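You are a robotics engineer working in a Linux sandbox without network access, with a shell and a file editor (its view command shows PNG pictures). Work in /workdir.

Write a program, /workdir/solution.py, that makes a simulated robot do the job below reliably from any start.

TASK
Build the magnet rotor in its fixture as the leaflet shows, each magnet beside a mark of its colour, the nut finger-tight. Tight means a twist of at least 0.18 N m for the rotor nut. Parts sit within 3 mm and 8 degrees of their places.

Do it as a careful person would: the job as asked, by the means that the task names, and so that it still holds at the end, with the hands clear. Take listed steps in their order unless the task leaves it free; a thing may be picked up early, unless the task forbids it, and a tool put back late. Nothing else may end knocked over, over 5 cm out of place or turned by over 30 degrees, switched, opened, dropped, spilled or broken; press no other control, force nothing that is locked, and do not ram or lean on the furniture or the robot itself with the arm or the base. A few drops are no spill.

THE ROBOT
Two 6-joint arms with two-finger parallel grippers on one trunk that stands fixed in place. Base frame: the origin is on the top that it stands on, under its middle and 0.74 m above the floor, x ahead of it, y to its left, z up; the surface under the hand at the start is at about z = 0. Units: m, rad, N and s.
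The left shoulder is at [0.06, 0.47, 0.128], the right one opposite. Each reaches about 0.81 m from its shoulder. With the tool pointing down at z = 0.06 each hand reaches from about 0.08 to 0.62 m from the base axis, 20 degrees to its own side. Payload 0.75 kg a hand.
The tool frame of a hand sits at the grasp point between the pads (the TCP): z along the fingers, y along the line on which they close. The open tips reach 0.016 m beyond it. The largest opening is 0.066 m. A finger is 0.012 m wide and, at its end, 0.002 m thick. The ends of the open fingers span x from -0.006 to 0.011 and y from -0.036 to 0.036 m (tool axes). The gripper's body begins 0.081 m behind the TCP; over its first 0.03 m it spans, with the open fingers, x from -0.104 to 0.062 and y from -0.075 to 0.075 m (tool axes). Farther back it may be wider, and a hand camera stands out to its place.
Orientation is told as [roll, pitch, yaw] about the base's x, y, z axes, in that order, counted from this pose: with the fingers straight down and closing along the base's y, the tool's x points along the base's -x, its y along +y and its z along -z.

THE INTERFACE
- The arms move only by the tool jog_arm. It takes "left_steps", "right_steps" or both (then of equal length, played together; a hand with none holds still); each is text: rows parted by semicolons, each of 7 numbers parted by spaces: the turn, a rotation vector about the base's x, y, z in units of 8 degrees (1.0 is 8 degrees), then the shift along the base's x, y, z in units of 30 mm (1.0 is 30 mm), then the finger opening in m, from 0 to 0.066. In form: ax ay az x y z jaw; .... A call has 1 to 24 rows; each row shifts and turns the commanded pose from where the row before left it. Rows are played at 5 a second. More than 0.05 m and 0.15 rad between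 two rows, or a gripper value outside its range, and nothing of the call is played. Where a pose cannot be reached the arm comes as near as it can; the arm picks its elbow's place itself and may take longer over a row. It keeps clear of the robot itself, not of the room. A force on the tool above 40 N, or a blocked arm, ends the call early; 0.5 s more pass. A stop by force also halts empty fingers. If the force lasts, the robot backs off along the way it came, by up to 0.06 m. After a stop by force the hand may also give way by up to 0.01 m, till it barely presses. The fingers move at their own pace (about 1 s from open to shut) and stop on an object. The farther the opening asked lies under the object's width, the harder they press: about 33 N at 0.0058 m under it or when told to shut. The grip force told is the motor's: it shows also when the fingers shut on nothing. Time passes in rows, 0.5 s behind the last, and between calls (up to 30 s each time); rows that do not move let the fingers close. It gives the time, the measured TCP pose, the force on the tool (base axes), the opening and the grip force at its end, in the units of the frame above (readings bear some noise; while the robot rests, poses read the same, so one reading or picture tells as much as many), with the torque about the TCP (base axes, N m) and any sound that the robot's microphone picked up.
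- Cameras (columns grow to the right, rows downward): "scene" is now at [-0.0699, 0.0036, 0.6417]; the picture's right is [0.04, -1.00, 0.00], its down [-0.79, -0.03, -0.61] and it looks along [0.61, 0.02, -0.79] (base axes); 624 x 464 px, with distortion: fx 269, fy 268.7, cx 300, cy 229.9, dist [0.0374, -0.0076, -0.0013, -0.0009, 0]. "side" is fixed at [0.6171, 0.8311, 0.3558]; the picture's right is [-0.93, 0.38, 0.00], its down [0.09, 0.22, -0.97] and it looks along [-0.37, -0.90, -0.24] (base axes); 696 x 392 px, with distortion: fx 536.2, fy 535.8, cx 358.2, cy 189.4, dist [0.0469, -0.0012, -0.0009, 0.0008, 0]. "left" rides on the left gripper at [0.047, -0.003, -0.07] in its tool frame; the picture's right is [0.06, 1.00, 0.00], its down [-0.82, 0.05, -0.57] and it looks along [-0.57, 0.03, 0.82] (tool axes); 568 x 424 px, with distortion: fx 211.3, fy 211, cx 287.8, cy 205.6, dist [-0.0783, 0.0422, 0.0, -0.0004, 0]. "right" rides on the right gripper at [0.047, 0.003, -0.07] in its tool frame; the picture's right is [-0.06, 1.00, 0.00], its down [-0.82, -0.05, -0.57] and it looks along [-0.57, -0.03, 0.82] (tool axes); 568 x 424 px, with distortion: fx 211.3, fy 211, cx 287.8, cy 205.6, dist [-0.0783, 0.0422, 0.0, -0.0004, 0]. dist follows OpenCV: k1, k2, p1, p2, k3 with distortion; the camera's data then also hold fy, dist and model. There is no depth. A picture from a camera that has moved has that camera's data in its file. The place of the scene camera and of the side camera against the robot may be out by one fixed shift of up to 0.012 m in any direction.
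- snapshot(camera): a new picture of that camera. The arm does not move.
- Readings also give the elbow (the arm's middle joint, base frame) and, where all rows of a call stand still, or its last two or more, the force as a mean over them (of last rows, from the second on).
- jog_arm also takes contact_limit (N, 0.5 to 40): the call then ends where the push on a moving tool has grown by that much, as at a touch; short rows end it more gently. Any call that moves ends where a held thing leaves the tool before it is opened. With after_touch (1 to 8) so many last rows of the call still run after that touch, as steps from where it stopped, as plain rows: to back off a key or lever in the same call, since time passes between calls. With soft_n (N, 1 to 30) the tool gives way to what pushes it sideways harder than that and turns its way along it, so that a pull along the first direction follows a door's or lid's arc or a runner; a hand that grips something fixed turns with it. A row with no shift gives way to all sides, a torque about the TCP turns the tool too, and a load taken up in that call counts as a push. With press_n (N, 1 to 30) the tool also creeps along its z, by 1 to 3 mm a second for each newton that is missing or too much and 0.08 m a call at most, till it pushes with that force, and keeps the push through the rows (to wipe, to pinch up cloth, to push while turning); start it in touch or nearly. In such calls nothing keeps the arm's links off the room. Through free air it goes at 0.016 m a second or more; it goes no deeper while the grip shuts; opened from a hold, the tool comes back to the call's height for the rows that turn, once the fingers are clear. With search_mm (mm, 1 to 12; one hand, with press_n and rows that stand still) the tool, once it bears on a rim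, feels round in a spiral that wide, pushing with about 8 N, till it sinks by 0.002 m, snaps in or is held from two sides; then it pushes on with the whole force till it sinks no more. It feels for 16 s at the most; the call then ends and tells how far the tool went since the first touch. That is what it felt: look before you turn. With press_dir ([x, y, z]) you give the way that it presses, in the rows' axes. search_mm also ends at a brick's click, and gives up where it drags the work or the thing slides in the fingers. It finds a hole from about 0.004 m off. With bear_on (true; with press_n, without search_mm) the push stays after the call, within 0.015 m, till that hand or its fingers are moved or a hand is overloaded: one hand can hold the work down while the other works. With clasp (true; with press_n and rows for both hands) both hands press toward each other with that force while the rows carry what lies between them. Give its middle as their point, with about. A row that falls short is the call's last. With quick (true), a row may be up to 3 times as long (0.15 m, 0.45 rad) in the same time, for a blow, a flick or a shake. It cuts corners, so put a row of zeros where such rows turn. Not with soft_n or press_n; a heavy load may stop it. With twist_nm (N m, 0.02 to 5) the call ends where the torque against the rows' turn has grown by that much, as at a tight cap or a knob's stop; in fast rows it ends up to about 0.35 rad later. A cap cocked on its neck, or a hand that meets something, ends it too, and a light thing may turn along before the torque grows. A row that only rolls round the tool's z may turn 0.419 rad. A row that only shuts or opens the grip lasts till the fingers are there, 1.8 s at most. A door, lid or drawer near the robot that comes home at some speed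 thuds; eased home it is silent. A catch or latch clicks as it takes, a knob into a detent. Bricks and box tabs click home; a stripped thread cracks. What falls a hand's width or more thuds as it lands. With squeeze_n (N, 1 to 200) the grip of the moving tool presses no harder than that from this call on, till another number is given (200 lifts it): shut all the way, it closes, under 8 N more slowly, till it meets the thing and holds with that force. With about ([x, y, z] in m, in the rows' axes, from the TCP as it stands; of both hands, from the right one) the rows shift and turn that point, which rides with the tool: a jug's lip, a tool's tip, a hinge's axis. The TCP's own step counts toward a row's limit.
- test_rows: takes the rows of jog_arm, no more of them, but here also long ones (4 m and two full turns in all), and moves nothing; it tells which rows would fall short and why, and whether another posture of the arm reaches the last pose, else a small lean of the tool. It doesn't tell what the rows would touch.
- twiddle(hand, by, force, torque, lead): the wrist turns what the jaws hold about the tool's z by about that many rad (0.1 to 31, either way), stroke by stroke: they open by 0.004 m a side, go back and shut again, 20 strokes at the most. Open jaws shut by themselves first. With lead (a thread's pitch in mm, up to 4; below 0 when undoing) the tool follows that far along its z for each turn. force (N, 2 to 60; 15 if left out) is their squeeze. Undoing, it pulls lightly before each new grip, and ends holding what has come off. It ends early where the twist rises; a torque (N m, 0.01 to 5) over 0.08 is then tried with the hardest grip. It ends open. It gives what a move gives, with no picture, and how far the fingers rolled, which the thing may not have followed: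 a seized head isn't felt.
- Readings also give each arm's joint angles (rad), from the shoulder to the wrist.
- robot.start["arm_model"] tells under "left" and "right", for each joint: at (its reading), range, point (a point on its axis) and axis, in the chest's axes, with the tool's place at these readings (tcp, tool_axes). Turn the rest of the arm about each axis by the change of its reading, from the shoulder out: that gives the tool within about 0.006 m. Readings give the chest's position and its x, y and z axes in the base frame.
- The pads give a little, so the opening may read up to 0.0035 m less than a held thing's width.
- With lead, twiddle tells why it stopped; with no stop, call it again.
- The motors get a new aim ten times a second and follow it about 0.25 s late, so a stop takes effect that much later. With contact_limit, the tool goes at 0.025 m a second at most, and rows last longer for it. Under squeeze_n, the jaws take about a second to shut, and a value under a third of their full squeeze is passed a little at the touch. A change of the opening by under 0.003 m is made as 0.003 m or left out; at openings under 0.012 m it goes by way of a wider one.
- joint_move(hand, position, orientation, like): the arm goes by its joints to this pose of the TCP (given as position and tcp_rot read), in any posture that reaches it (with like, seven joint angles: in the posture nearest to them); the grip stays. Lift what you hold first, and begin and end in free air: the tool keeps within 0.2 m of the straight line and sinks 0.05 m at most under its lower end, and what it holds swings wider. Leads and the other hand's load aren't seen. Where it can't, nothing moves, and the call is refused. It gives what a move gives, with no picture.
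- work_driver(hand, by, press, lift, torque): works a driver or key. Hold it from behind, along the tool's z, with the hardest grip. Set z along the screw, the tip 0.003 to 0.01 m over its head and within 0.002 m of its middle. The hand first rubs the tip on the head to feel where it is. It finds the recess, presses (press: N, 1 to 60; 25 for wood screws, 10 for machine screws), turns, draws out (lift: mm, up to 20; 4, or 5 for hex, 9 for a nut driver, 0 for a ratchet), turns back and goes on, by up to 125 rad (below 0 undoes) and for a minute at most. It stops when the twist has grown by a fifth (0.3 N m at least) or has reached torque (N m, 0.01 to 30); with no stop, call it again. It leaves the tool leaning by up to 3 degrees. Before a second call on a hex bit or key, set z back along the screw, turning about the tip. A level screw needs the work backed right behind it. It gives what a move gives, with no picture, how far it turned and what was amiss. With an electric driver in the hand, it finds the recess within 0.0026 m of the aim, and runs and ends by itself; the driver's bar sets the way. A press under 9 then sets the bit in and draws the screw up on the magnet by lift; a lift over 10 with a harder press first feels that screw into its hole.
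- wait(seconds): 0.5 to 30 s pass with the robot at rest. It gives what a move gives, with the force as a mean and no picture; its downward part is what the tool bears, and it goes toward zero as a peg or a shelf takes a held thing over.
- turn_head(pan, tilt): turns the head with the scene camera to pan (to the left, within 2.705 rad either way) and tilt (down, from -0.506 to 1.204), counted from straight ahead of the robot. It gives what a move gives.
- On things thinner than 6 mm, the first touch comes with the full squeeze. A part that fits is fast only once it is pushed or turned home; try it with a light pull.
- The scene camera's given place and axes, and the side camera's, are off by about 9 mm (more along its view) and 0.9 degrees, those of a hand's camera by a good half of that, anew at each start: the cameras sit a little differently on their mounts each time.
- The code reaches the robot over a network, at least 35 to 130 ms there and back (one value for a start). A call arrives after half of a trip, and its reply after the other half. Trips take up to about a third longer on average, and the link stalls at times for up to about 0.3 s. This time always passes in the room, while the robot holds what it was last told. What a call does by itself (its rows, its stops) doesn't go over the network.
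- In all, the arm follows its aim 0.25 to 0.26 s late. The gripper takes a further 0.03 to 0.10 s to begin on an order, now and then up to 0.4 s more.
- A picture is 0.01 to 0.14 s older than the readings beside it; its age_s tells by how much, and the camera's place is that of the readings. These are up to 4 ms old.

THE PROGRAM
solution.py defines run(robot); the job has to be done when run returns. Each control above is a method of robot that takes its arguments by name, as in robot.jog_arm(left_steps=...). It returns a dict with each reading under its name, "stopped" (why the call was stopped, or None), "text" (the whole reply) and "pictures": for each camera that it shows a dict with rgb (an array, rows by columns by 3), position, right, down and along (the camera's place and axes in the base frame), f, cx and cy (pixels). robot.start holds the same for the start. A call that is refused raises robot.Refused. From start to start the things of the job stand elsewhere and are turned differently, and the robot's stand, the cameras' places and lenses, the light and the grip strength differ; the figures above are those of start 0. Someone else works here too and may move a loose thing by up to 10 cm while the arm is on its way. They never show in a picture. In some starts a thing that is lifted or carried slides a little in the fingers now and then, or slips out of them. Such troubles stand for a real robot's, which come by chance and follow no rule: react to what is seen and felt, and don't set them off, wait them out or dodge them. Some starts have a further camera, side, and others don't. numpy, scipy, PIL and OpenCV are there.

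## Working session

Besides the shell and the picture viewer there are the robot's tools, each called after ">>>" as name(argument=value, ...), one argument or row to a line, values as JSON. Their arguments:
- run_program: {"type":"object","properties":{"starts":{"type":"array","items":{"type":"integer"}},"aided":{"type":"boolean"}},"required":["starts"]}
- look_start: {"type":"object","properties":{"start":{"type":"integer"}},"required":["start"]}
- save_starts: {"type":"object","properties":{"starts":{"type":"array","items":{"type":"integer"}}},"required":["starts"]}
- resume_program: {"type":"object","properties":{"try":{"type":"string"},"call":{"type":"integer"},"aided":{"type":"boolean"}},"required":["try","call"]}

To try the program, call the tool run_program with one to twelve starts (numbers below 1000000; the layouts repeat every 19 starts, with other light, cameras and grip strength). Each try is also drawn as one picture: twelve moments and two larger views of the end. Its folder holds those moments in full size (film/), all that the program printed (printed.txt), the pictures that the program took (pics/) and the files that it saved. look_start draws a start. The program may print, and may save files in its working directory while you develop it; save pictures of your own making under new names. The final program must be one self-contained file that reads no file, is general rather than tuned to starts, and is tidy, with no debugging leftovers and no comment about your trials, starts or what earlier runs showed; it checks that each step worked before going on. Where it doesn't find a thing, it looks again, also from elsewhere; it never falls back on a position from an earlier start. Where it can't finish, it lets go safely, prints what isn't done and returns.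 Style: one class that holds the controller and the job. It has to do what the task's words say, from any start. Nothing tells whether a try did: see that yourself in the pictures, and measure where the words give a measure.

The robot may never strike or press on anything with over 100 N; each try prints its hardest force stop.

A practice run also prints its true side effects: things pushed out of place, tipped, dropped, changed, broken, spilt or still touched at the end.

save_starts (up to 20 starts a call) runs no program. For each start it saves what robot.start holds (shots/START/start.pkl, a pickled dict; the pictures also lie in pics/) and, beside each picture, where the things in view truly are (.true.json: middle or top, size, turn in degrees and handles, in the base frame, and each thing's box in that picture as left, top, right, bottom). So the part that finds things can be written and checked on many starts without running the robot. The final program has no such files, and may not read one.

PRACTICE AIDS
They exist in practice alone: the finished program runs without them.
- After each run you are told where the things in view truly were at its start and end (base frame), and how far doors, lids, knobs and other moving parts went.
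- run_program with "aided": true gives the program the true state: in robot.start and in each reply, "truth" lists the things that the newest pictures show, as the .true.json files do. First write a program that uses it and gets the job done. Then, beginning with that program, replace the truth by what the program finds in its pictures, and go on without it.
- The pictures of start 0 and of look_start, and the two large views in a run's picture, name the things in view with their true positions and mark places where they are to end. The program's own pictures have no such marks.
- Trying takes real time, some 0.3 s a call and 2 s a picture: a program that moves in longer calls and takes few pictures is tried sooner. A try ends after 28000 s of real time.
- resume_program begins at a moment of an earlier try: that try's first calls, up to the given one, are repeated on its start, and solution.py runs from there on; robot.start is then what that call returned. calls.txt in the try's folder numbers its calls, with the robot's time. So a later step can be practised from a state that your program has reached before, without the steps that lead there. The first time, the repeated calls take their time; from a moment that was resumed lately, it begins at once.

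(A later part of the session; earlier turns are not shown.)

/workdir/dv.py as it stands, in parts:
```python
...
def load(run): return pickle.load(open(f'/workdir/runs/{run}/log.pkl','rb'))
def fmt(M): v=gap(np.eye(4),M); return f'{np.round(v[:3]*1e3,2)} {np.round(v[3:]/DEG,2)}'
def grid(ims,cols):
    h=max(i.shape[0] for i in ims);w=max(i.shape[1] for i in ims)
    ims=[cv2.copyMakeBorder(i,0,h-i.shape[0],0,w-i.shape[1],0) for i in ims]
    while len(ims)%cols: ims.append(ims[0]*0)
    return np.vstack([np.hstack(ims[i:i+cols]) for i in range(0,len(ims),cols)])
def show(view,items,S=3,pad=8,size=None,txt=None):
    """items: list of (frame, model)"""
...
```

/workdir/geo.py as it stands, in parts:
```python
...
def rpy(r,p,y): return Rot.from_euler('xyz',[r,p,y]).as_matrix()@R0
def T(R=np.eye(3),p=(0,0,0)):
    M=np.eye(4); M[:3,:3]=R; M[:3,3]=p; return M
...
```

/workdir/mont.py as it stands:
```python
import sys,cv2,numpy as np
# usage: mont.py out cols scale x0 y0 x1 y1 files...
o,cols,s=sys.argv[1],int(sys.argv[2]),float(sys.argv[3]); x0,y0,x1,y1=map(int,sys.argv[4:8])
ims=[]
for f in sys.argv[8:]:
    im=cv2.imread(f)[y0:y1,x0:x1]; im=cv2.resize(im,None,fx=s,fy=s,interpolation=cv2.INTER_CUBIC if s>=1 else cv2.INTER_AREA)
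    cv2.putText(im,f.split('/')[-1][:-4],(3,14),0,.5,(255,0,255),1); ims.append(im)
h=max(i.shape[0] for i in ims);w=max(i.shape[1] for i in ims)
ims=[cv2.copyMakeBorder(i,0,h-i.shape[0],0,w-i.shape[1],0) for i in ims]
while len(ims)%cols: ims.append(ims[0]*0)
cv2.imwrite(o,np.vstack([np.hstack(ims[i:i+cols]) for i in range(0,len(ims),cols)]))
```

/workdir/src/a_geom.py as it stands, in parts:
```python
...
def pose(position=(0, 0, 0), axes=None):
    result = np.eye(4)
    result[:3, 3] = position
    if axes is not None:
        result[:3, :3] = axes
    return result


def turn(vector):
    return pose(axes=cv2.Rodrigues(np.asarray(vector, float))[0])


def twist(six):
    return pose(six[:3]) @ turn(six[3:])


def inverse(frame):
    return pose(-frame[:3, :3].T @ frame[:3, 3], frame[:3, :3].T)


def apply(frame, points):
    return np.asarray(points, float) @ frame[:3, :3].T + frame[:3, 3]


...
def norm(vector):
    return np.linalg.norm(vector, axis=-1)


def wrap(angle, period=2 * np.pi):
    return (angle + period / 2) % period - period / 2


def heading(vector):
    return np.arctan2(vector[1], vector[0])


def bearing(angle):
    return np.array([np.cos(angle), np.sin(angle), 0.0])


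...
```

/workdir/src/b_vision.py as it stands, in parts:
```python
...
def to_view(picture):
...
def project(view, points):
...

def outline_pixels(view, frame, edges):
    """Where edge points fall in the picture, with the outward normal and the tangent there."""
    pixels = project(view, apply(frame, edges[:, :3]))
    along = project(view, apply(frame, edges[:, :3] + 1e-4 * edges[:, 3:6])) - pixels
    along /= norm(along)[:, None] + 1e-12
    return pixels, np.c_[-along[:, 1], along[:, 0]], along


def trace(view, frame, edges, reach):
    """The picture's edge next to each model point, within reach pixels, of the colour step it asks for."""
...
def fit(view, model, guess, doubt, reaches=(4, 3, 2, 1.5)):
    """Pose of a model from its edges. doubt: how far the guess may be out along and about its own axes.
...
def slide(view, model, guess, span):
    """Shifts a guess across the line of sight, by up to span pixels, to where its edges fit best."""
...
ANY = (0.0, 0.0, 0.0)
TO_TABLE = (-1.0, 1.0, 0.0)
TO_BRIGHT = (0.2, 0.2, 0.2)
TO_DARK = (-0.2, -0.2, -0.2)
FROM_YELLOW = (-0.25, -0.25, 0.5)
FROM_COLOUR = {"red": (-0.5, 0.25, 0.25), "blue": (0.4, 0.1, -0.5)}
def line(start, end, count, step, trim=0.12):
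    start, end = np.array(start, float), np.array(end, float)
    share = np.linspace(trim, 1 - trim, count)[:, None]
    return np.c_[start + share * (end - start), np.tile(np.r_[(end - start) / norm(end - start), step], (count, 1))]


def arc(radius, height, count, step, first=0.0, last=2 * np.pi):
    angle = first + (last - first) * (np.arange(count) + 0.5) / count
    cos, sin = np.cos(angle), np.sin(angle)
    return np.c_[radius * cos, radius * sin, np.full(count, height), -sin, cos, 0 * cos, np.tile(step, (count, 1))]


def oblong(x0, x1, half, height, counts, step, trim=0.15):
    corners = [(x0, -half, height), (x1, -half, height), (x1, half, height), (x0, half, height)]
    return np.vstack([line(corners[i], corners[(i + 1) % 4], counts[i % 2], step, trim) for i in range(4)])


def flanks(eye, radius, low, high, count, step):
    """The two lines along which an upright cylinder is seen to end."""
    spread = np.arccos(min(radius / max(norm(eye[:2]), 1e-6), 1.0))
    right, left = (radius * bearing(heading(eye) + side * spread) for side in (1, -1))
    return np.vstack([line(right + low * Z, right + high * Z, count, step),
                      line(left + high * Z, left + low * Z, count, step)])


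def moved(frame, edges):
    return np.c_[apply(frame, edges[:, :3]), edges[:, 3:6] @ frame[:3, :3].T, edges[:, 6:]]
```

View /workdir/v/a.png

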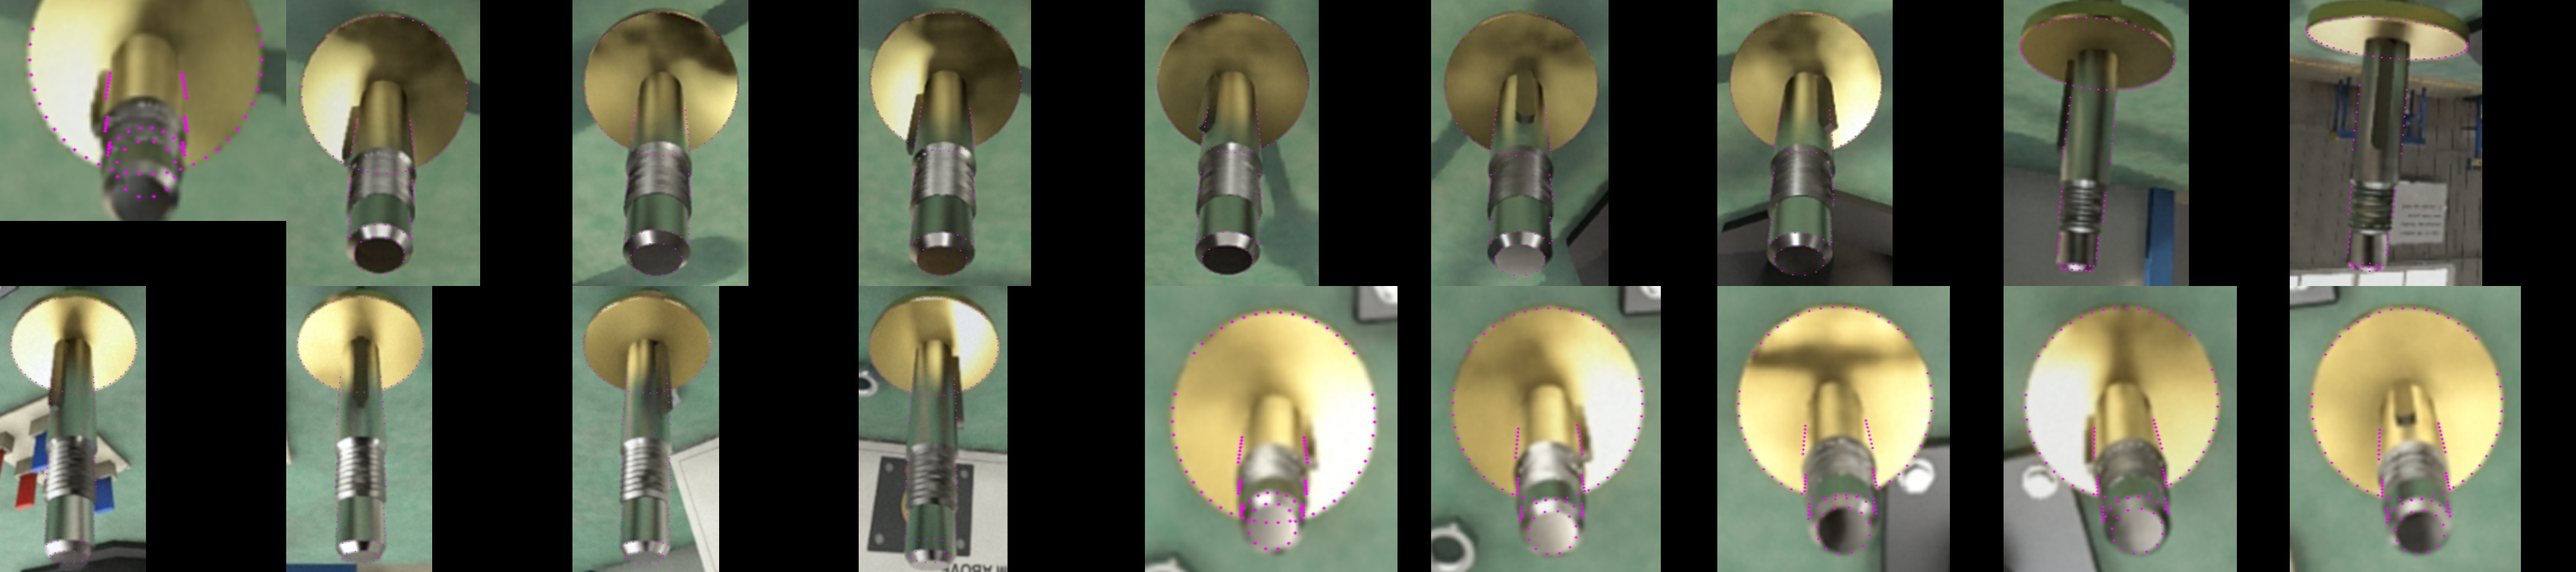

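View /workdir/v/b.png

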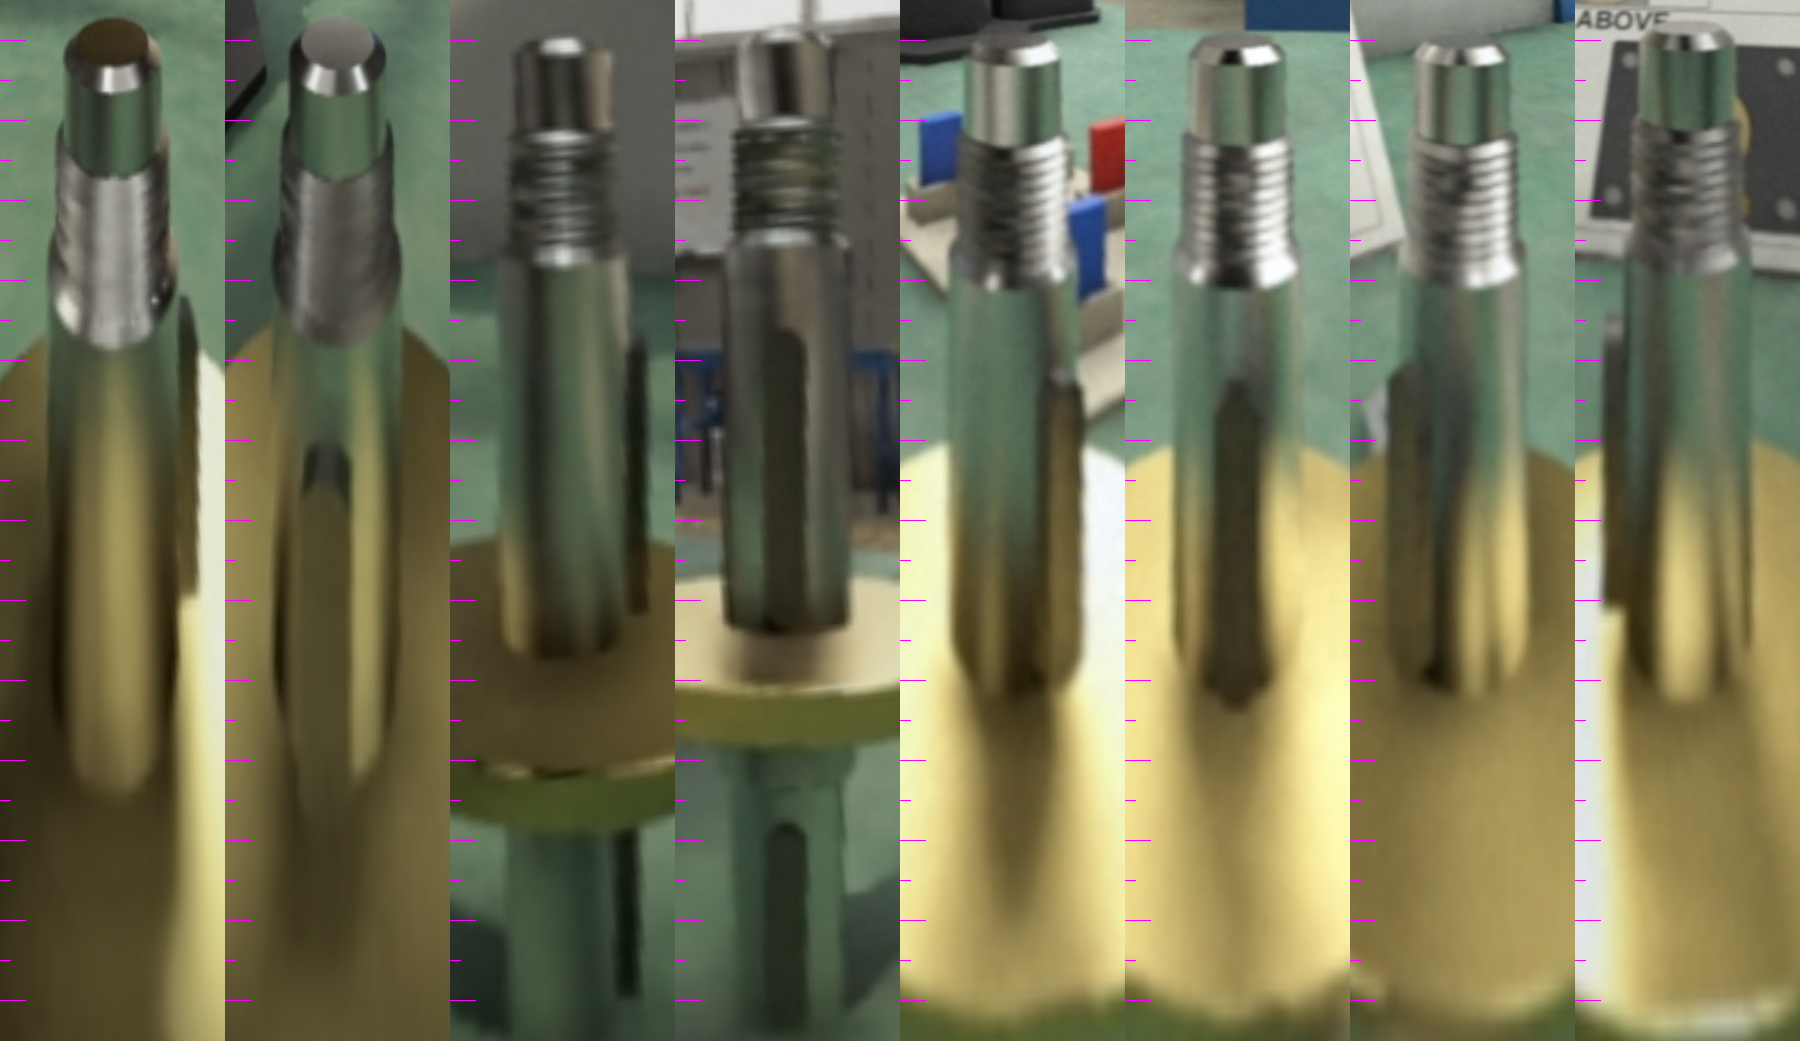

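```bash
cd /workdir && python mont.py v/a.png 2 2.2 100 0 500 424 runs/006_start7/x_17_grip.png runs/006_start7/x_18_grip.png
```

```text
(no output)
```

View /workdir/v/a.png

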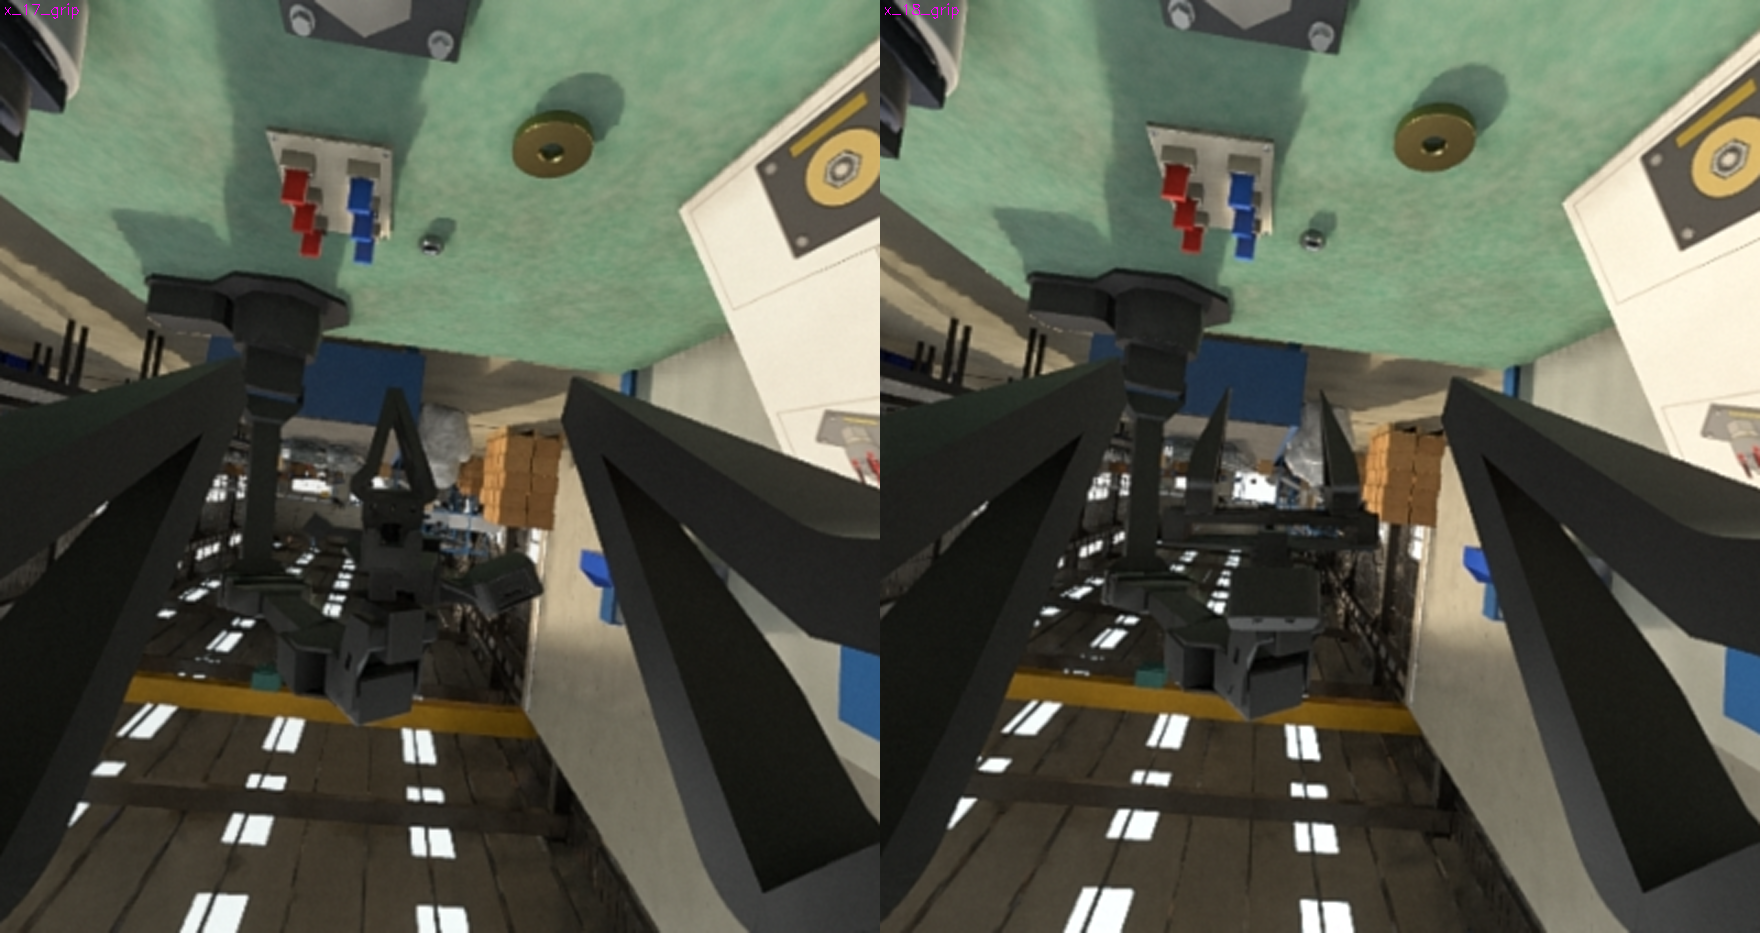

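View /workdir/runs/005_start11/film.png

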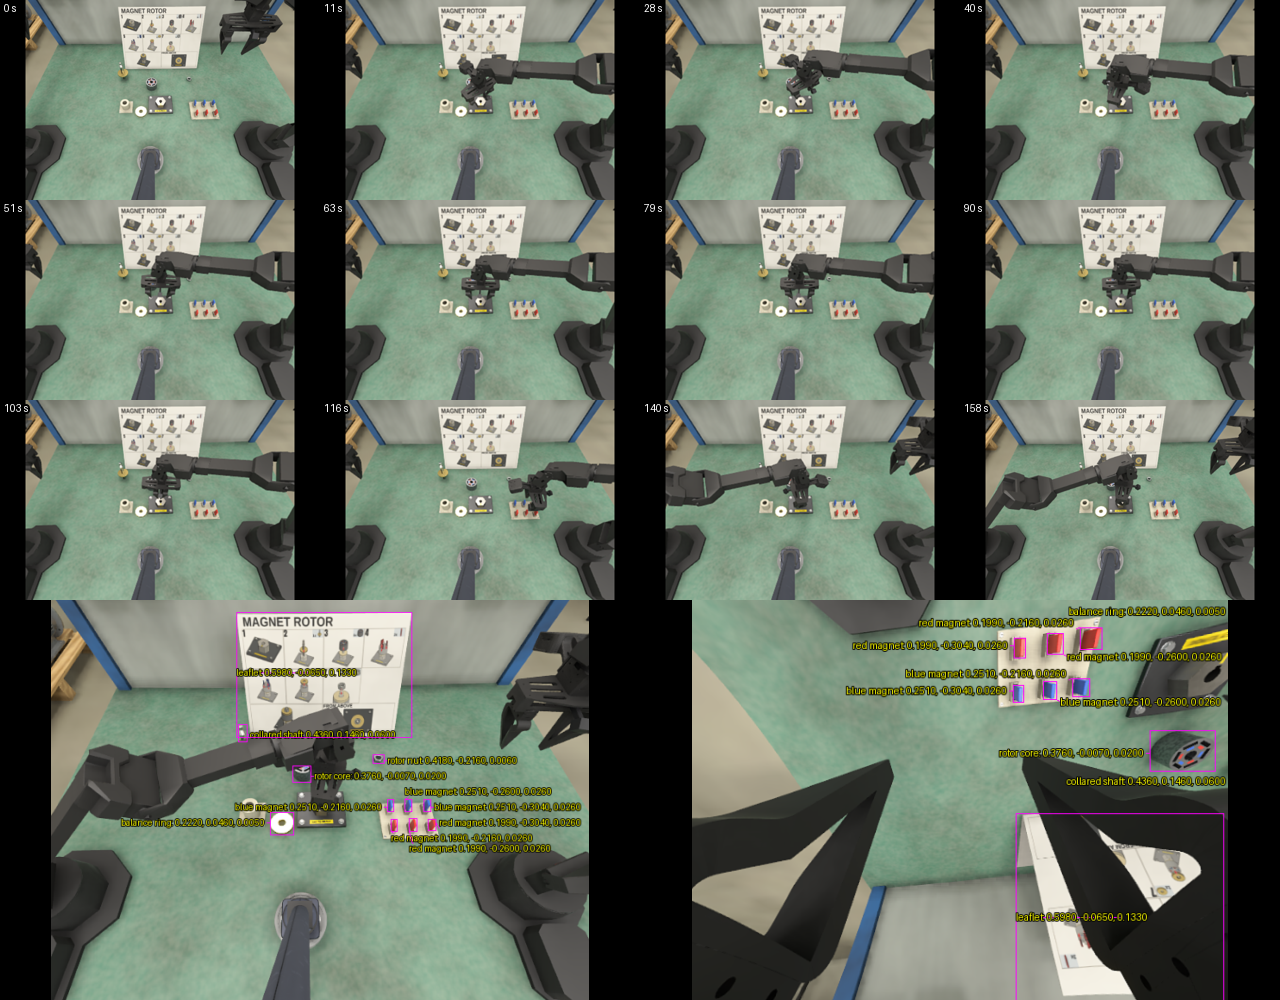

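```bash
cd /workdir && python - <<'E'
s=open('src/b_vision.py').read()
s=s.replace('''FROM_YELLOW =''','''FROM_BRASS = (-0.9, 0.5, 0.3)
FROM_YELLOW =''')
s=s.replace('''def outline_pixels(''','''def hide(view, *solids):
    """The same view with the convex hulls of some point sets marked as covered."""
    hidden = np.zeros(view.image.shape[:2], np.uint8) if view.hidden is None else view.hidden.copy()
    for points in solids:
        hull = cv2.convexHull(np.round(project(view, points)).astype(np.int32))
        cv2.fillConvexPoly(hidden, hull, 1)
        cv2.polylines(hidden, [hull], True, 1, 4)
    return SimpleNamespace(**{**vars(view), "hidden": hidden})


def outline_pixels(''')
open('src/b_vision.py','w').write(s)
E
cat > src/c_models.py <<'E'
# ---------------------------------------------------------------- the things of the job
# Each has its origin in the middle of its foot. Keys and keyways point along -x.

BOSS_TOP, COLLAR_TOP, SHAFT_TOP = 0.034, 0.047, 0.120
CORE_HEIGHT, RING_HEIGHT, NUT_HEIGHT = 0.040, 0.009, 0.011
MAGNET = np.array([0.018, 0.005, 0.040])
SLOT_RADIUS, TRAY_TOP, TIPS = 0.021, 0.006, 0.015


def plate_edges(eye, half_x, half_y, rim):
    sides = []
    for k, (out, along) in enumerate([(half_x, half_y), (half_y, half_x)] * 2):
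        height = 0.0 if eye @ bearing(k * np.pi / 2) > out else rim
        side = line((out, -along, height), (out, along, height), 18, TO_TABLE, 0.08)
        sides.append(moved(turn(k * np.pi / 2 * Z), side))
    return np.vstack(sides)


def base_edges(eye):
    return np.vstack([plate_edges(eye, 0.05, 0.06, 0.0044),
                      oblong(-0.0429, -0.033, 0.0279, 0.006, (3, 16), FROM_YELLOW)])


def fixture_edges(eye):
    top = BOSS_TOP - 0.0003
    flat = line((0.022, -0.0125, top), (0.022, 0.0125, top), 8, TO_DARK)
    return np.vstack([base_edges(eye), arc(0.00713, top, 16, TO_BRIGHT, -2.4, 2.4),
                      oblong(-0.0217, -0.0118, 0.0017, top, (4, 1), FROM_YELLOW, 0.25)]
                     + [moved(turn(k * np.pi / 3 * Z), flat) for k in range(6)])


def rim_edges(eye, radius, height):
    """The upper rim of a brass disc, but for the stretch where its side shows."""
    skip = np.arccos(min(radius / max(norm(eye[:2]), 1e-6), 1.0))
    return arc(radius, height, 44, FROM_BRASS, heading(eye) + skip, heading(eye) + 2 * np.pi - skip)


def pilot_edges(eye):
    near = heading(eye)
    return np.vstack([arc(0.00454, SHAFT_TOP, 14, ANY), arc(0.00605, 0.1185, 8, ANY, near - 1.2, near + 1.2),
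                      flanks(eye, 0.00605, 0.110, 0.118, 4, ANY)])


def shaft_edges(eye):
    near = heading(eye)
    return np.vstack([rim_edges(eye, 0.028, COLLAR_TOP), pilot_edges(eye),
                      arc(0.0278, COLLAR_TOP, 8, ANY, near - 0.7, near + 0.7),
                      flanks(eye, 0.00705, 0.096, 0.107, 5, ANY)])


def key_edges(eye):
    """The sides of the shaft's key, as far as the shaft does not hide them."""
    corners = np.array([[-0.0076, 0.0025, 0], [-0.0108, 0.0025, 0], [-0.0108, -0.0025, 0], [-0.0076, -0.0025, 0]])
    rays = corners - eye * [1, 1, 0]
    order = np.argsort(wrap(heading(rays.T) - heading(-eye)))
    sides = [np.zeros((0, 9))]
    for index, heights in ((order[0], (0.052, 0.078)), (order[-1], (0.078, 0.052))):
        corner, ray = corners[index], rays[index] / norm(rays[index])
        if corner @ ray < 0 or norm(np.cross(corner, ray)) > 0.0085:
            sides.append(line(corner + heights[0] * Z, corner + heights[1] * Z, 12, TO_BRIGHT, 0.0))
    return np.vstack(sides)


def slot_colour(slot):
    return "red" if slot % 2 else "blue"


def core_edges(eye, filled=()):
    parts = [arc(0.029, CORE_HEIGHT, 48, ANY), arc(0.00815, CORE_HEIGHT, 16, TO_BRIGHT, -2.4, 2.4)]
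    for slot in range(6):
        mark = oblong(0.0126, 0.0169, 0.0046, CORE_HEIGHT, (2, 3), FROM_COLOUR[slot_colour(slot)], 0.25)
        mouth = oblong(0.0182, 0.0238, 0.0093, CORE_HEIGHT, (3, 7), TO_BRIGHT)
        parts.append(moved(turn(slot * np.pi / 3 * Z), mark if slot in filled else np.vstack([mark, mouth])))
    return np.vstack(parts)


def ring_edges(eye):
    near = heading(eye)
    return np.vstack([rim_edges(eye, 0.028, RING_HEIGHT), arc(0.0278, RING_HEIGHT, 8, ANY, near - 0.7, near + 0.7),
                      arc(0.0084, RING_HEIGHT, 16, ANY)])


def nut_edges(eye):
    return np.vstack([arc(0.0114, NUT_HEIGHT, 30, ANY), arc(0.0072, NUT_HEIGHT, 20, TO_BRIGHT)])


def magnet_edges(eye, colour, covered=0.0):
    """The outline of a magnet with rounded edges, above the height to which a pocket covers it."""
    rounding, middle = 0.0007, MAGNET * Z / 2
    inner, sides = MAGNET / 2 - rounding, [np.zeros((0, 9))]
    for along, size in zip(np.eye(3), MAGNET):
        for signs in ((1, 1), (1, -1), (-1, 1), (-1, -1)):
            quadrant = signs[0] * np.roll(along, 1) + signs[1] * np.roll(along, 2)
            for way in (along, -along):
                normal = np.cross(way, eye - middle - quadrant * inner)
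                if (normal * quadrant >= 0).all():
                    spot = middle + quadrant * inner + rounding * normal / norm(normal)
                    sides.append(line(spot - way * inner, spot + way * inner, 5 + int(size / 0.004),
                                      FROM_COLOUR[colour], 0.08))
    edges = np.vstack(sides)
    return edges[edges[:, 2] >= covered]


def tray_edges(eye):
    return plate_edges(eye, 0.0475, 0.066, 0.005)


def finger_edges(opening):
    """Outline of the finger ends, in the tool's frame, as the hand's camera sees it."""
    sides = []
    for side in (1, -1):
        corners = MM * np.array([[12.5, 10.4, -5], [8.5, 1.5, 15], [8.5, 0, 15], [-1.5, 0, 15.1], [-12.2, 3, -20]])
        corners = (corners + opening / 2 * Y) * [1, side, 1]
        for first, count in ((0, 14), (2, 8), (3, 14)):
            sides.append(line(*corners[first:first + 2][::-side], count, TO_BRIGHT))
    return np.vstack(sides)


def finger_solids(opening):
    """Corner points of the two fingers, in the tool's frame."""
    layers = [(-1.5, 8.5, 0, 2, 15), (-8, 12.5, 1.7, 10.4, -5), (-21, 24, 5, 24, -45)]
    corners = MM * np.array([(x, y, z) for *xs, inner, outer, z in layers for x in xs for y in (inner, outer)])
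    return [(corners + opening / 2 * Y) * [1, side, 1] for side in (1, -1)]


def drum(radius, low, high):
    return np.vstack([arc(radius, height, 16, ANY)[:, :3] for height in (low, high)])
E
cat > t1.py <<'E'
from dv import *
import geo,time
def cal(view,T,w):
    model=lambda e:finger_edges(w); best=None
    sight=T[:3,3]-view.pose[:3,3]; sight/=norm(sight)
    for d in (-.009,-.0045,0,.0045,.009):
        g=slide(view,model,pose(d*sight)@T,30); g,q=fit(view,model,g,[.01]*3+[.003]*3,(5,3,2,1.5))
        if best is None or q>best[1]: best=(g,q)
    return best
ims=[];R=[]
for s in range(19):
    d=pickle.load(open(f'shots/{s}/start.pkl','rb'))
    for h in('left','right'):
        v=to_view(d['pictures'][h]); T=pose(d[h+'_position'],geo.rpy(*d[h+'_tcp_rot'])); t=time.time(); g,q=cal(v,T,d[h+'_width']); R.append(gap(np.eye(4),inverse(T)@g))
        print(s,h,round(q,2),fmt(inverse(T)@g),round(time.time()-t,2))
        if q<.7: ims.append(show(v,[(g,lambda e:finger_edges(d[h+'_width']))],size=600))
print(np.mean(R,0)*1e3,np.std(R,0)*1e3)
v=hide(v,*[apply(g,p) for p in finger_solids(.066)]); v.image=v.image+v.hidden[...,None]*np.array([60,0,0],np.float32); ims=ims[:5]+[show(v,[],S=1,pad=None)]
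cv2.imwrite('v/a.png',grid(ims,3))
E
python t1.py
```

```text
0 left 0.19 [ 4.1  -5.61 14.29] [ 0.  0. -0.] 0.24
0 right 0.24 [10.9   1.24  1.52] [-0.    0.01 -0.  ] 0.23
1 left 0.15 [  4.1  -11.35   0.95] [-0.01 -0.    0.01] 0.22
1 right 0.29 [ 0.58 -7.33 11.06] [-0.01 -0.01  0.01] 0.22
2 left 0.19 [-12.7    0.17  -1.3 ] [ 0.01 -0.01 -0.  ] 0.22
2 right 0.29 [10.53 10.55  4.55] [ 0. -0.  0.] 0.22
3 left 0.17 [-2.31 13.09 -1.41] [0. 0. 0.] 0.22
3 right 0.18 [  1.57 -14.91  12.99] [ 0.01 -0.01 -0.01] 0.21
4 left 0.18 [14.78 -1.32 -1.16] [-0.03 -0.    0.04] 0.21
4 right 0.12 [-0.96  9.8  -0.17] [-0.01 -0.    0.02] 0.21
5 left 0.17 [-5.06  0.67 -7.34] [ 0.01 -0.   -0.02] 0.21
5 right 0.11 [-0.13 10.66 -2.44] [ 0.01 -0.   -0.02] 0.22
6 left 0.17 [  5.75 -11.98  11.09] [ 0.  0. -0.] 0.21
6 right 0.19 [10.44 11.47 -0.92] [ 0.   -0.01 -0.01] 0.21
7 left 0.26 [0.43 2.38 2.54] [-0.01  0.01  0.01] 0.21
7 right 0.26 [-16.13 -14.34   6.44] [ 0.01  0.01 -0.01] 0.2
8 left 0.12 [-12.1    4.18  -5.54] [ 0. -0. -0.] 0.2
8 right 0.15 [10.    7.04  4.63] [ 0.03  0.   -0.04] 0.2
9 left 0.15 [ 4.72 -4.16 17.58] [ 0.  0. -0.] 0.19
9 right 0.18 [ 9.27 -4.45  7.69] [-0.    0.01  0.  ] 0.21
10 left 0.15 [9.32 4.03 5.03] [ 0.   -0.   -0.01] 0.2
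10 right 0.15 [ 5.93 -4.93 -8.86] [ 0.03 -0.   -0.04] 0.21
11 left 0.18 [10.23 -0.58  6.84] [ 0.   -0.   -0.01] 0.2
11 right 0.15 [ 6.01 12.5   7.92] [-0.01  0.    0.01] 0.2
12 left 0.29 [ 6.22 -3.47  4.28] [ 0.02 -0.   -0.01] 0.2
12 right 0.19 [ 5.66  0.84 11.66] [-0.01 -0.01  0.02] 0.2
13 left 0.11 [-6.19 -4.55 -5.38] [ 0. -0.  0.] 0.2
13 right 0.15 [ 5.07  5.54 -8.4 ] [ 0.02 -0.01 -0.02] 0.21
14 left 0.0 [11.54 -2.11 -3.56] [0. 0. 0.] 0.17
14 right 0.08 [ 6.19 14.83 22.98] [-0.01  0.    0.01] 0.19
15 left 0.22 [10.24  0.23 -1.9 ] [ 0.01  0.   -0.01] 0.21
15 right 0.24 [ 0.93 -0.32  3.33] [ 0.01 -0.01 -0.02] 0.22
16 left 0.22 [ 3.51 -4.63 13.78] [-0. -0. -0.] 0.2
16 right 0.12 [ 1.17 12.27 -3.23] [-0.01 -0.    0.02] 0.21
17 left 0.21 [ -1.68  -9.94 -21.73] [ 0.01 -0.    0.  ] 0.2
17 right 0.17 [10.99 -8.45 12.03] [-0.  0. -0.] 0.21
18 left 0.15 [  5.64 -14.04  10.09] [-0.    0.    0.01] 0.2
18 right 0.15 [  8.6  -12.75   9.44] [-0.01 -0.    0.03] 0.2
[ 3.60990319 -0.51952252  3.40502951  0.03833268 -0.01771516 -0.02694887] [6.99215545 8.42976559 8.53225031 0.19177144 0.10535865 0.28048919]
```

View /workdir/v/a.png

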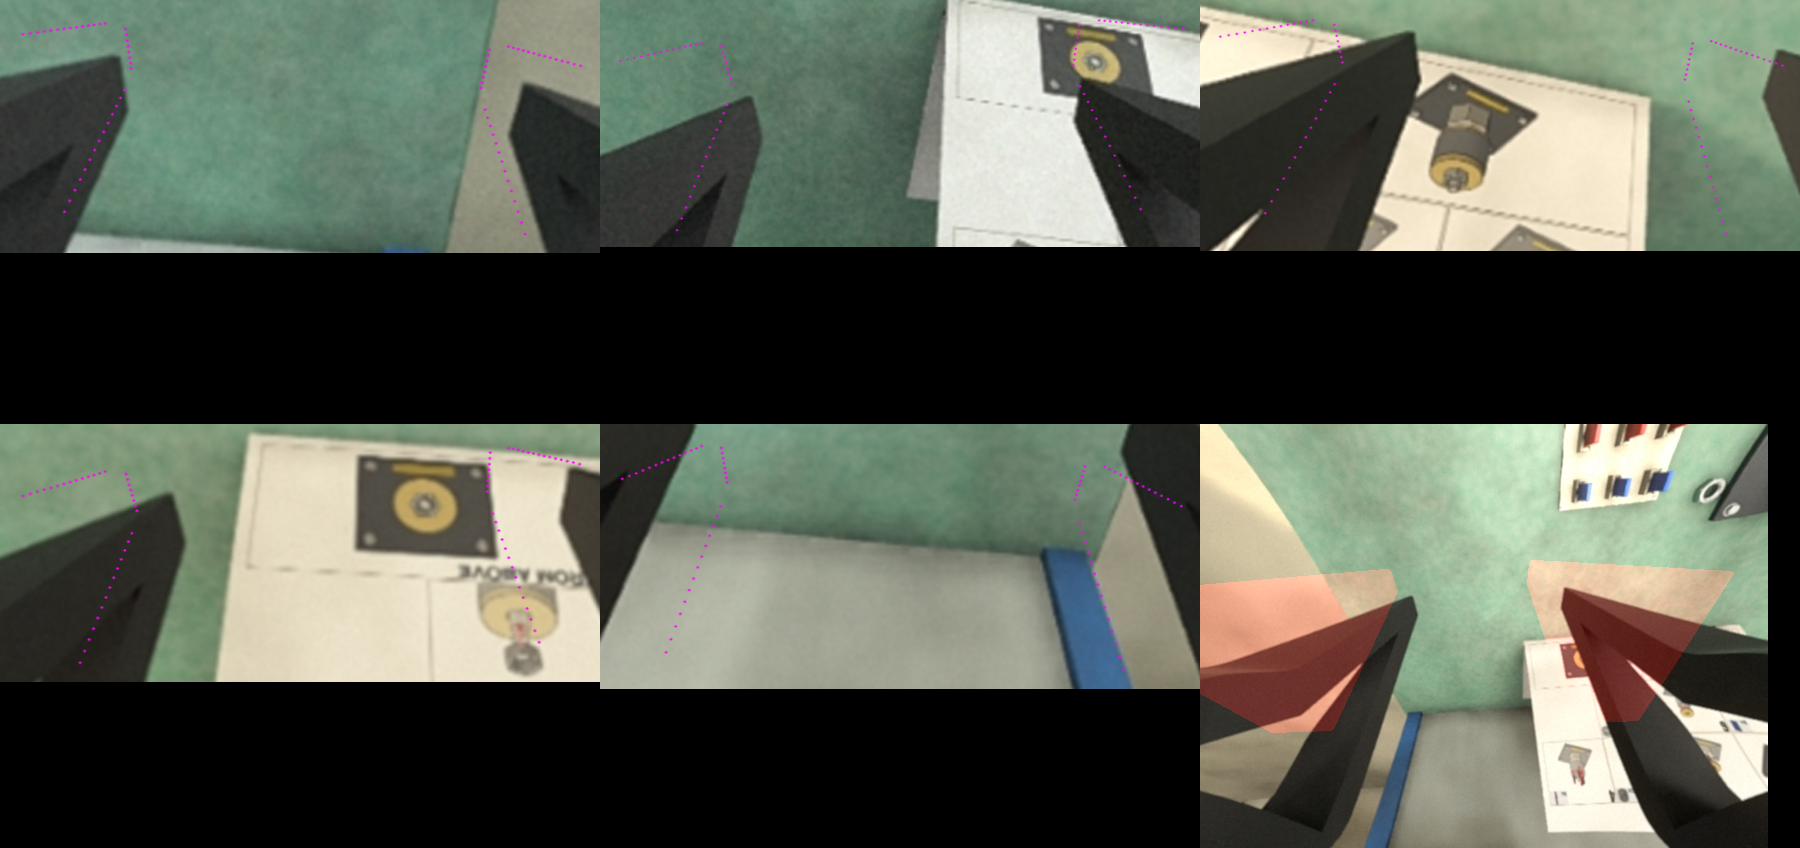

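```bash
cd /workdir && sed -i 's/\[::-side\]/[::side]/; s/(-21, 24, 5, 24, -45)/(-22, 18, 5, 22, -50)/' src/c_models.py && python t1.py
```

```text
0 left 0.72 [ 2.05 -2.87  2.52] [-0.08  0.05  0.16] 0.21
0 right 0.9 [-2.05  4.    4.25] [ 0.06  0.05 -0.1 ] 0.22
1 left 0.82 [ 2.97  4.27 -0.23] [ 0.09  0.04 -0.18] 0.21
1 right 0.93 [-0.99  3.93  2.93] [ 0.1   0.04 -0.19] 0.21
2 left 0.83 [  5.7    0.26 -10.72] [-0.03  0.05  0.15] 0.22
2 right 0.89 [-1.44 -2.57  3.1 ] [-0.04  0.03  0.07] 0.21
3 left 0.79 [ 7.28  1.81 -5.36] [-0.05  0.04  0.12] 0.21
3 right 0.83 [1.9  3.06 1.86] [ 0.04  0.05 -0.09] 0.22
4 left 0.85 [-1.59 -1.25  6.3 ] [ 0.14  0.03 -0.26] 0.22
4 right 0.97 [-3.21  1.49  3.61] [-0.01  0.02  0.01] 0.22
5 left 0.83 [ 9.19  1.86 -0.94] [-0.04  0.04  0.09] 0.21
5 right 0.65 [-0.33 -1.52 -4.34] [ 0.07  0.06 -0.12] 0.22
6 left 0.85 [-4.65 -0.3   8.84] [ 0.09  0.03 -0.18] 0.22
6 right 0.82 [ 3.32 -4.27 -7.21] [-0.01  0.05 -0.03] 0.23
7 left 0.93 [ 0.87 -2.16  0.14] [-0.09  0.04  0.16] 0.22
7 right 0.93 [-1.28  0.55  3.54] [ 0.08  0.05 -0.17] 0.23
8 left 0.88 [7.43 2.59 8.84] [ 0.01  0.04 -0.03] 0.22
8 right 0.93 [6.57 4.53 0.75] [ 0.03  0.05 -0.03] 0.22
9 left 0.89 [ 2.56  0.25 -1.08] [-0.02  0.05  0.02] 0.22
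9 right 0.75 [-3.51 -1.12  5.81] [-0.1   0.02  0.25] 0.23
10 left 0.99 [-1.77 -2.92  1.95] [-0.07  0.02  0.14] 0.23
10 right 1.0 [-5.32  3.26  3.92] [ 0.14  0.03 -0.22] 0.23
11 left 0.86 [-5.49 -0.38  5.27] [-0.1   0.03  0.19] 0.23
11 right 0.86 [-0.22 -3.65  4.07] [ 0.1   0.03 -0.21] 0.23
12 left 0.72 [-2.26 -9.03  0.91] [-0.14  0.04  0.22] 0.22
12 right 0.88 [-8.53 -0.76  8.33] [ 0.17  0.02 -0.26] 0.23
13 left 0.97 [-3.25  4.95  5.46] [ 0.02  0.05 -0.01] 0.22
13 right 0.83 [ 1.62  2.43 -6.85] [-0.06  0.03  0.12] 0.22
14 left 0.96 [-5.18  1.15  6.07] [-0.11  0.04  0.19] 0.21
14 right 0.86 [ 0.22 -0.98  3.44] [ 0.02  0.05 -0.05] 0.21
15 left 0.88 [ 0.07 -8.39  8.15] [-0.08  0.05  0.12] 0.21
15 right 0.82 [-1.41  6.29 -6.12] [-0.11 -0.01  0.15] 0.22
16 left 0.82 [-2.63  4.97  3.66] [ 0.11  0.03 -0.19] 0.21
16 right 0.72 [ 0.79 -2.77 -4.55] [-0.11  0.02  0.28] 0.21
17 left 0.93 [-2.79  5.79  2.86] [ 0.03  0.05 -0.03] 0.21
17 right 0.92 [-7.17 -4.65 -0.59] [ 0.06  0.04 -0.11] 0.21
18 left 0.96 [-5.17 -2.74  6.4 ] [-0.07  0.03  0.12] 0.21
18 right 0.92 [ 0.22 -0.03 -1.02] [-0.01  0.05  0.02] 0.22
[-0.46044628  0.13366443  1.68324303  0.01583409  0.64180519  0.05976868] [4.05939028 3.59167027 4.75211511 1.43006389 0.23908623 2.66569283]
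```

View /workdir/v/a.png

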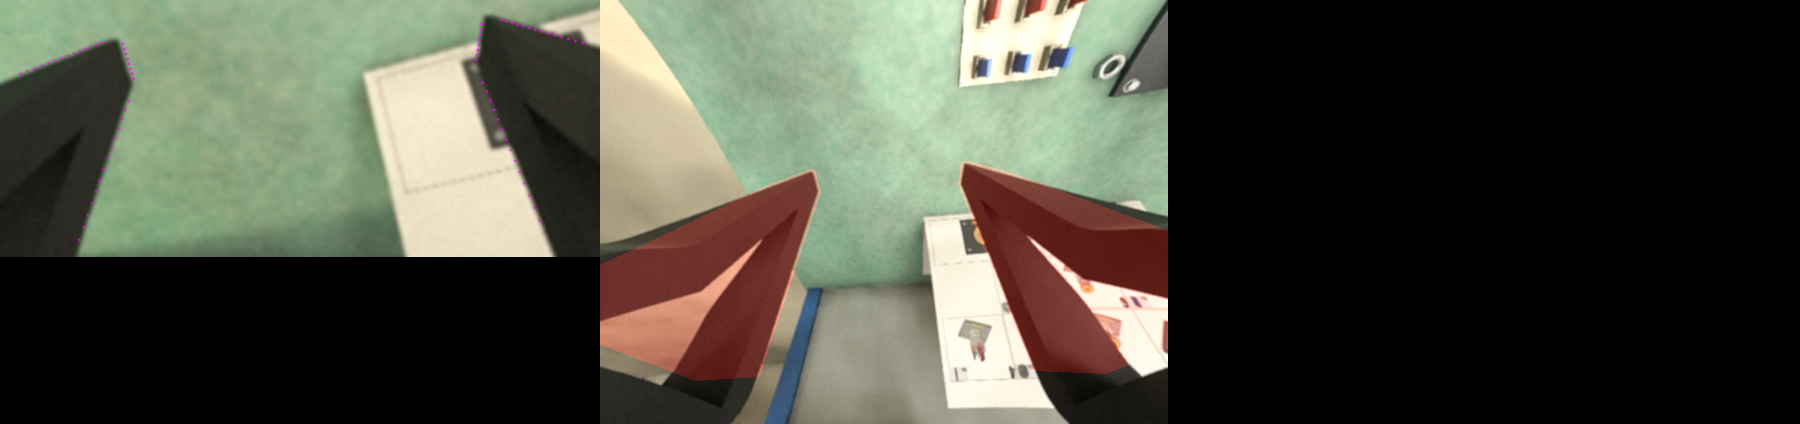

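```bash
cd /workdir && cat > b4.py <<'E'
exec(open('t1.py').read().split('ims=[]')[0])
def fing(p,w):
    sides=[]
    for side in (1,-1):
        c=np.array([[p['x0'],p['y0'],-.005],[p['xa'],p['y1'],p['z']],[p['xa'],p['ya'],p['z']],[p['xb'],p['ya'],p['zb']],[p['x4'],p['y4'],-.02]])
        c=(c+w/2*Y)*[1,side,1]
        for first,count in ((0,14),(2,8),(3,14)): sides.append(line(*c[first:first+2][::side],count,TO_BRIGHT))
    return np.vstack(sides)
par=dict(x0=.0125,y0=.0104,xa=.0085,y1=.0015,z=.015,ya=0.,xb=-.0015,zb=.0151,x4=-.0122,y4=.003)
obs=[];x0=[]
for s in range(19):
    d=pickle.load(open(f'shots/{s}/start.pkl','rb'))
    for h in('left','right'):
        v=to_view(d['pictures'][h]); T=pose(d[h+'_position'],geo.rpy(*d[h+'_tcp_rot'])); g,q=cal(v,T,d[h+'_width']); obs.append((v,T,d[h+'_width'],len(x0))); x0.append(gap(np.eye(4),inverse(T)@g))
for r in ('005_start11','005_start30'):
    L=load(r)
    for i in (28,29,30,31,32):
        rd=L[i][3]; v=to_view(L[i][2]['pictures']['right']); T=pose(rd['right_position'],geo.rpy(*rd['right_tcp_rot']))
        if i==28: g,q=cal(v,T,rd['right_width']); x0.append(gap(np.eye(4),inverse(T)@g))
        obs+= [(v,T,rd['right_width'],len(x0)-1)]*3
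K=list(par); n=len(K); x=np.r_[np.zeros(n),np.ravel(x0)]
P=lambda xp:{k:par[k]+xp[i] for i,k in enumerate(K)}
for reach in (3,2,2,1.5,1.5):
    pr=np.r_[np.full(n,.3/.003),np.tile([.3/.004]*3+[.3/.009]*3,len(x0))]; Js=[]
    for v,T,w,g in obs:
        ix=np.r_[np.arange(n),n+6*g+np.arange(6)]; q,o,ok,_=trace(v,T@twist(x[ix[n:]]),fing(P(x[:n]),w),reach)
        f=lambda u:((project(v,apply(T@twist(u[n:]),fing(P(u[:n]),w)[ok,:3]))-q[ok])*o[ok]).sum(1)
        r=f(x[ix]); Js.append((r,np.array([(f(x[ix]+1e-6*u)-r)/1e-6 for u in np.eye(n+6)]).T,ix))
    d=0*x
    for it in range(6):
        H=np.diag(pr**2); gr=pr**2*(x+d); R=[]
        for r,J,ix in Js:
            r=r+J@d[ix]; w=1/(1+(r/(reach/4))**2); H[np.ix_(ix,ix)]+=J.T@(J*w[:,None]); gr[ix]+=J.T@(w*r); R.append(r)
        d-=np.linalg.solve(H,gr)
    x+=d; print(np.median(abs(np.concatenate(R))).round(3),{k:round(float(v)*1e3,2) for k,v in P(x[:n]).items()})
A=x[n:].reshape(-1,6); print((A.mean(0)*1e3).round(2),(A.std(0)*1e3).round(2))
for j in (38,53):
    v,T,w,g=obs[j]; F=T@twist(A[g]); print(fmt(inverse(v.pose)@T@inverse(F)@v.pose))
E
python b4.py
```

```text
0.088 {'x0': 12.79, 'y0': 10.47, 'xa': 8.76, 'y1': 1.49, 'z': 15.57, 'ya': -0.17, 'xb': -1.3, 'zb': 15.73, 'x4': -14.25, 'y4': 3.42}
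0.082 {'x0': 12.8, 'y0': 10.4, 'xa': 8.76, 'y1': 1.5, 'z': 15.56, 'ya': -0.17, 'xb': -1.3, 'zb': 15.7, 'x4': -14.43, 'y4': 3.47}
0.081 {'x0': 12.8, 'y0': 10.4, 'xa': 8.75, 'y1': 1.49, 'z': 15.56, 'ya': -0.17, 'xb': -1.3, 'zb': 15.71, 'x4': -14.43, 'y4': 3.47}
0.078 {'x0': 12.8, 'y0': 10.38, 'xa': 8.75, 'y1': 1.49, 'z': 15.57, 'ya': -0.17, 'xb': -1.31, 'zb': 15.72, 'x4': -14.41, 'y4': 3.46}
0.079 {'x0': 12.8, 'y0': 10.39, 'xa': 8.75, 'y1': 1.49, 'z': 15.57, 'ya': -0.17, 'xb': -1.31, 'zb': 15.72, 'x4': -14.41, 'y4': 3.46}
[-0.05  0.25  0.09  2.31  0.01  1.29] [4.08 3.59 4.67 6.61 5.22 6.74]
[ 3.27  1.71 -2.05] [0.29 0.12 0.51]
[-4.99  4.58  5.94] [-0.15 -0.23 -0.4 ]
```

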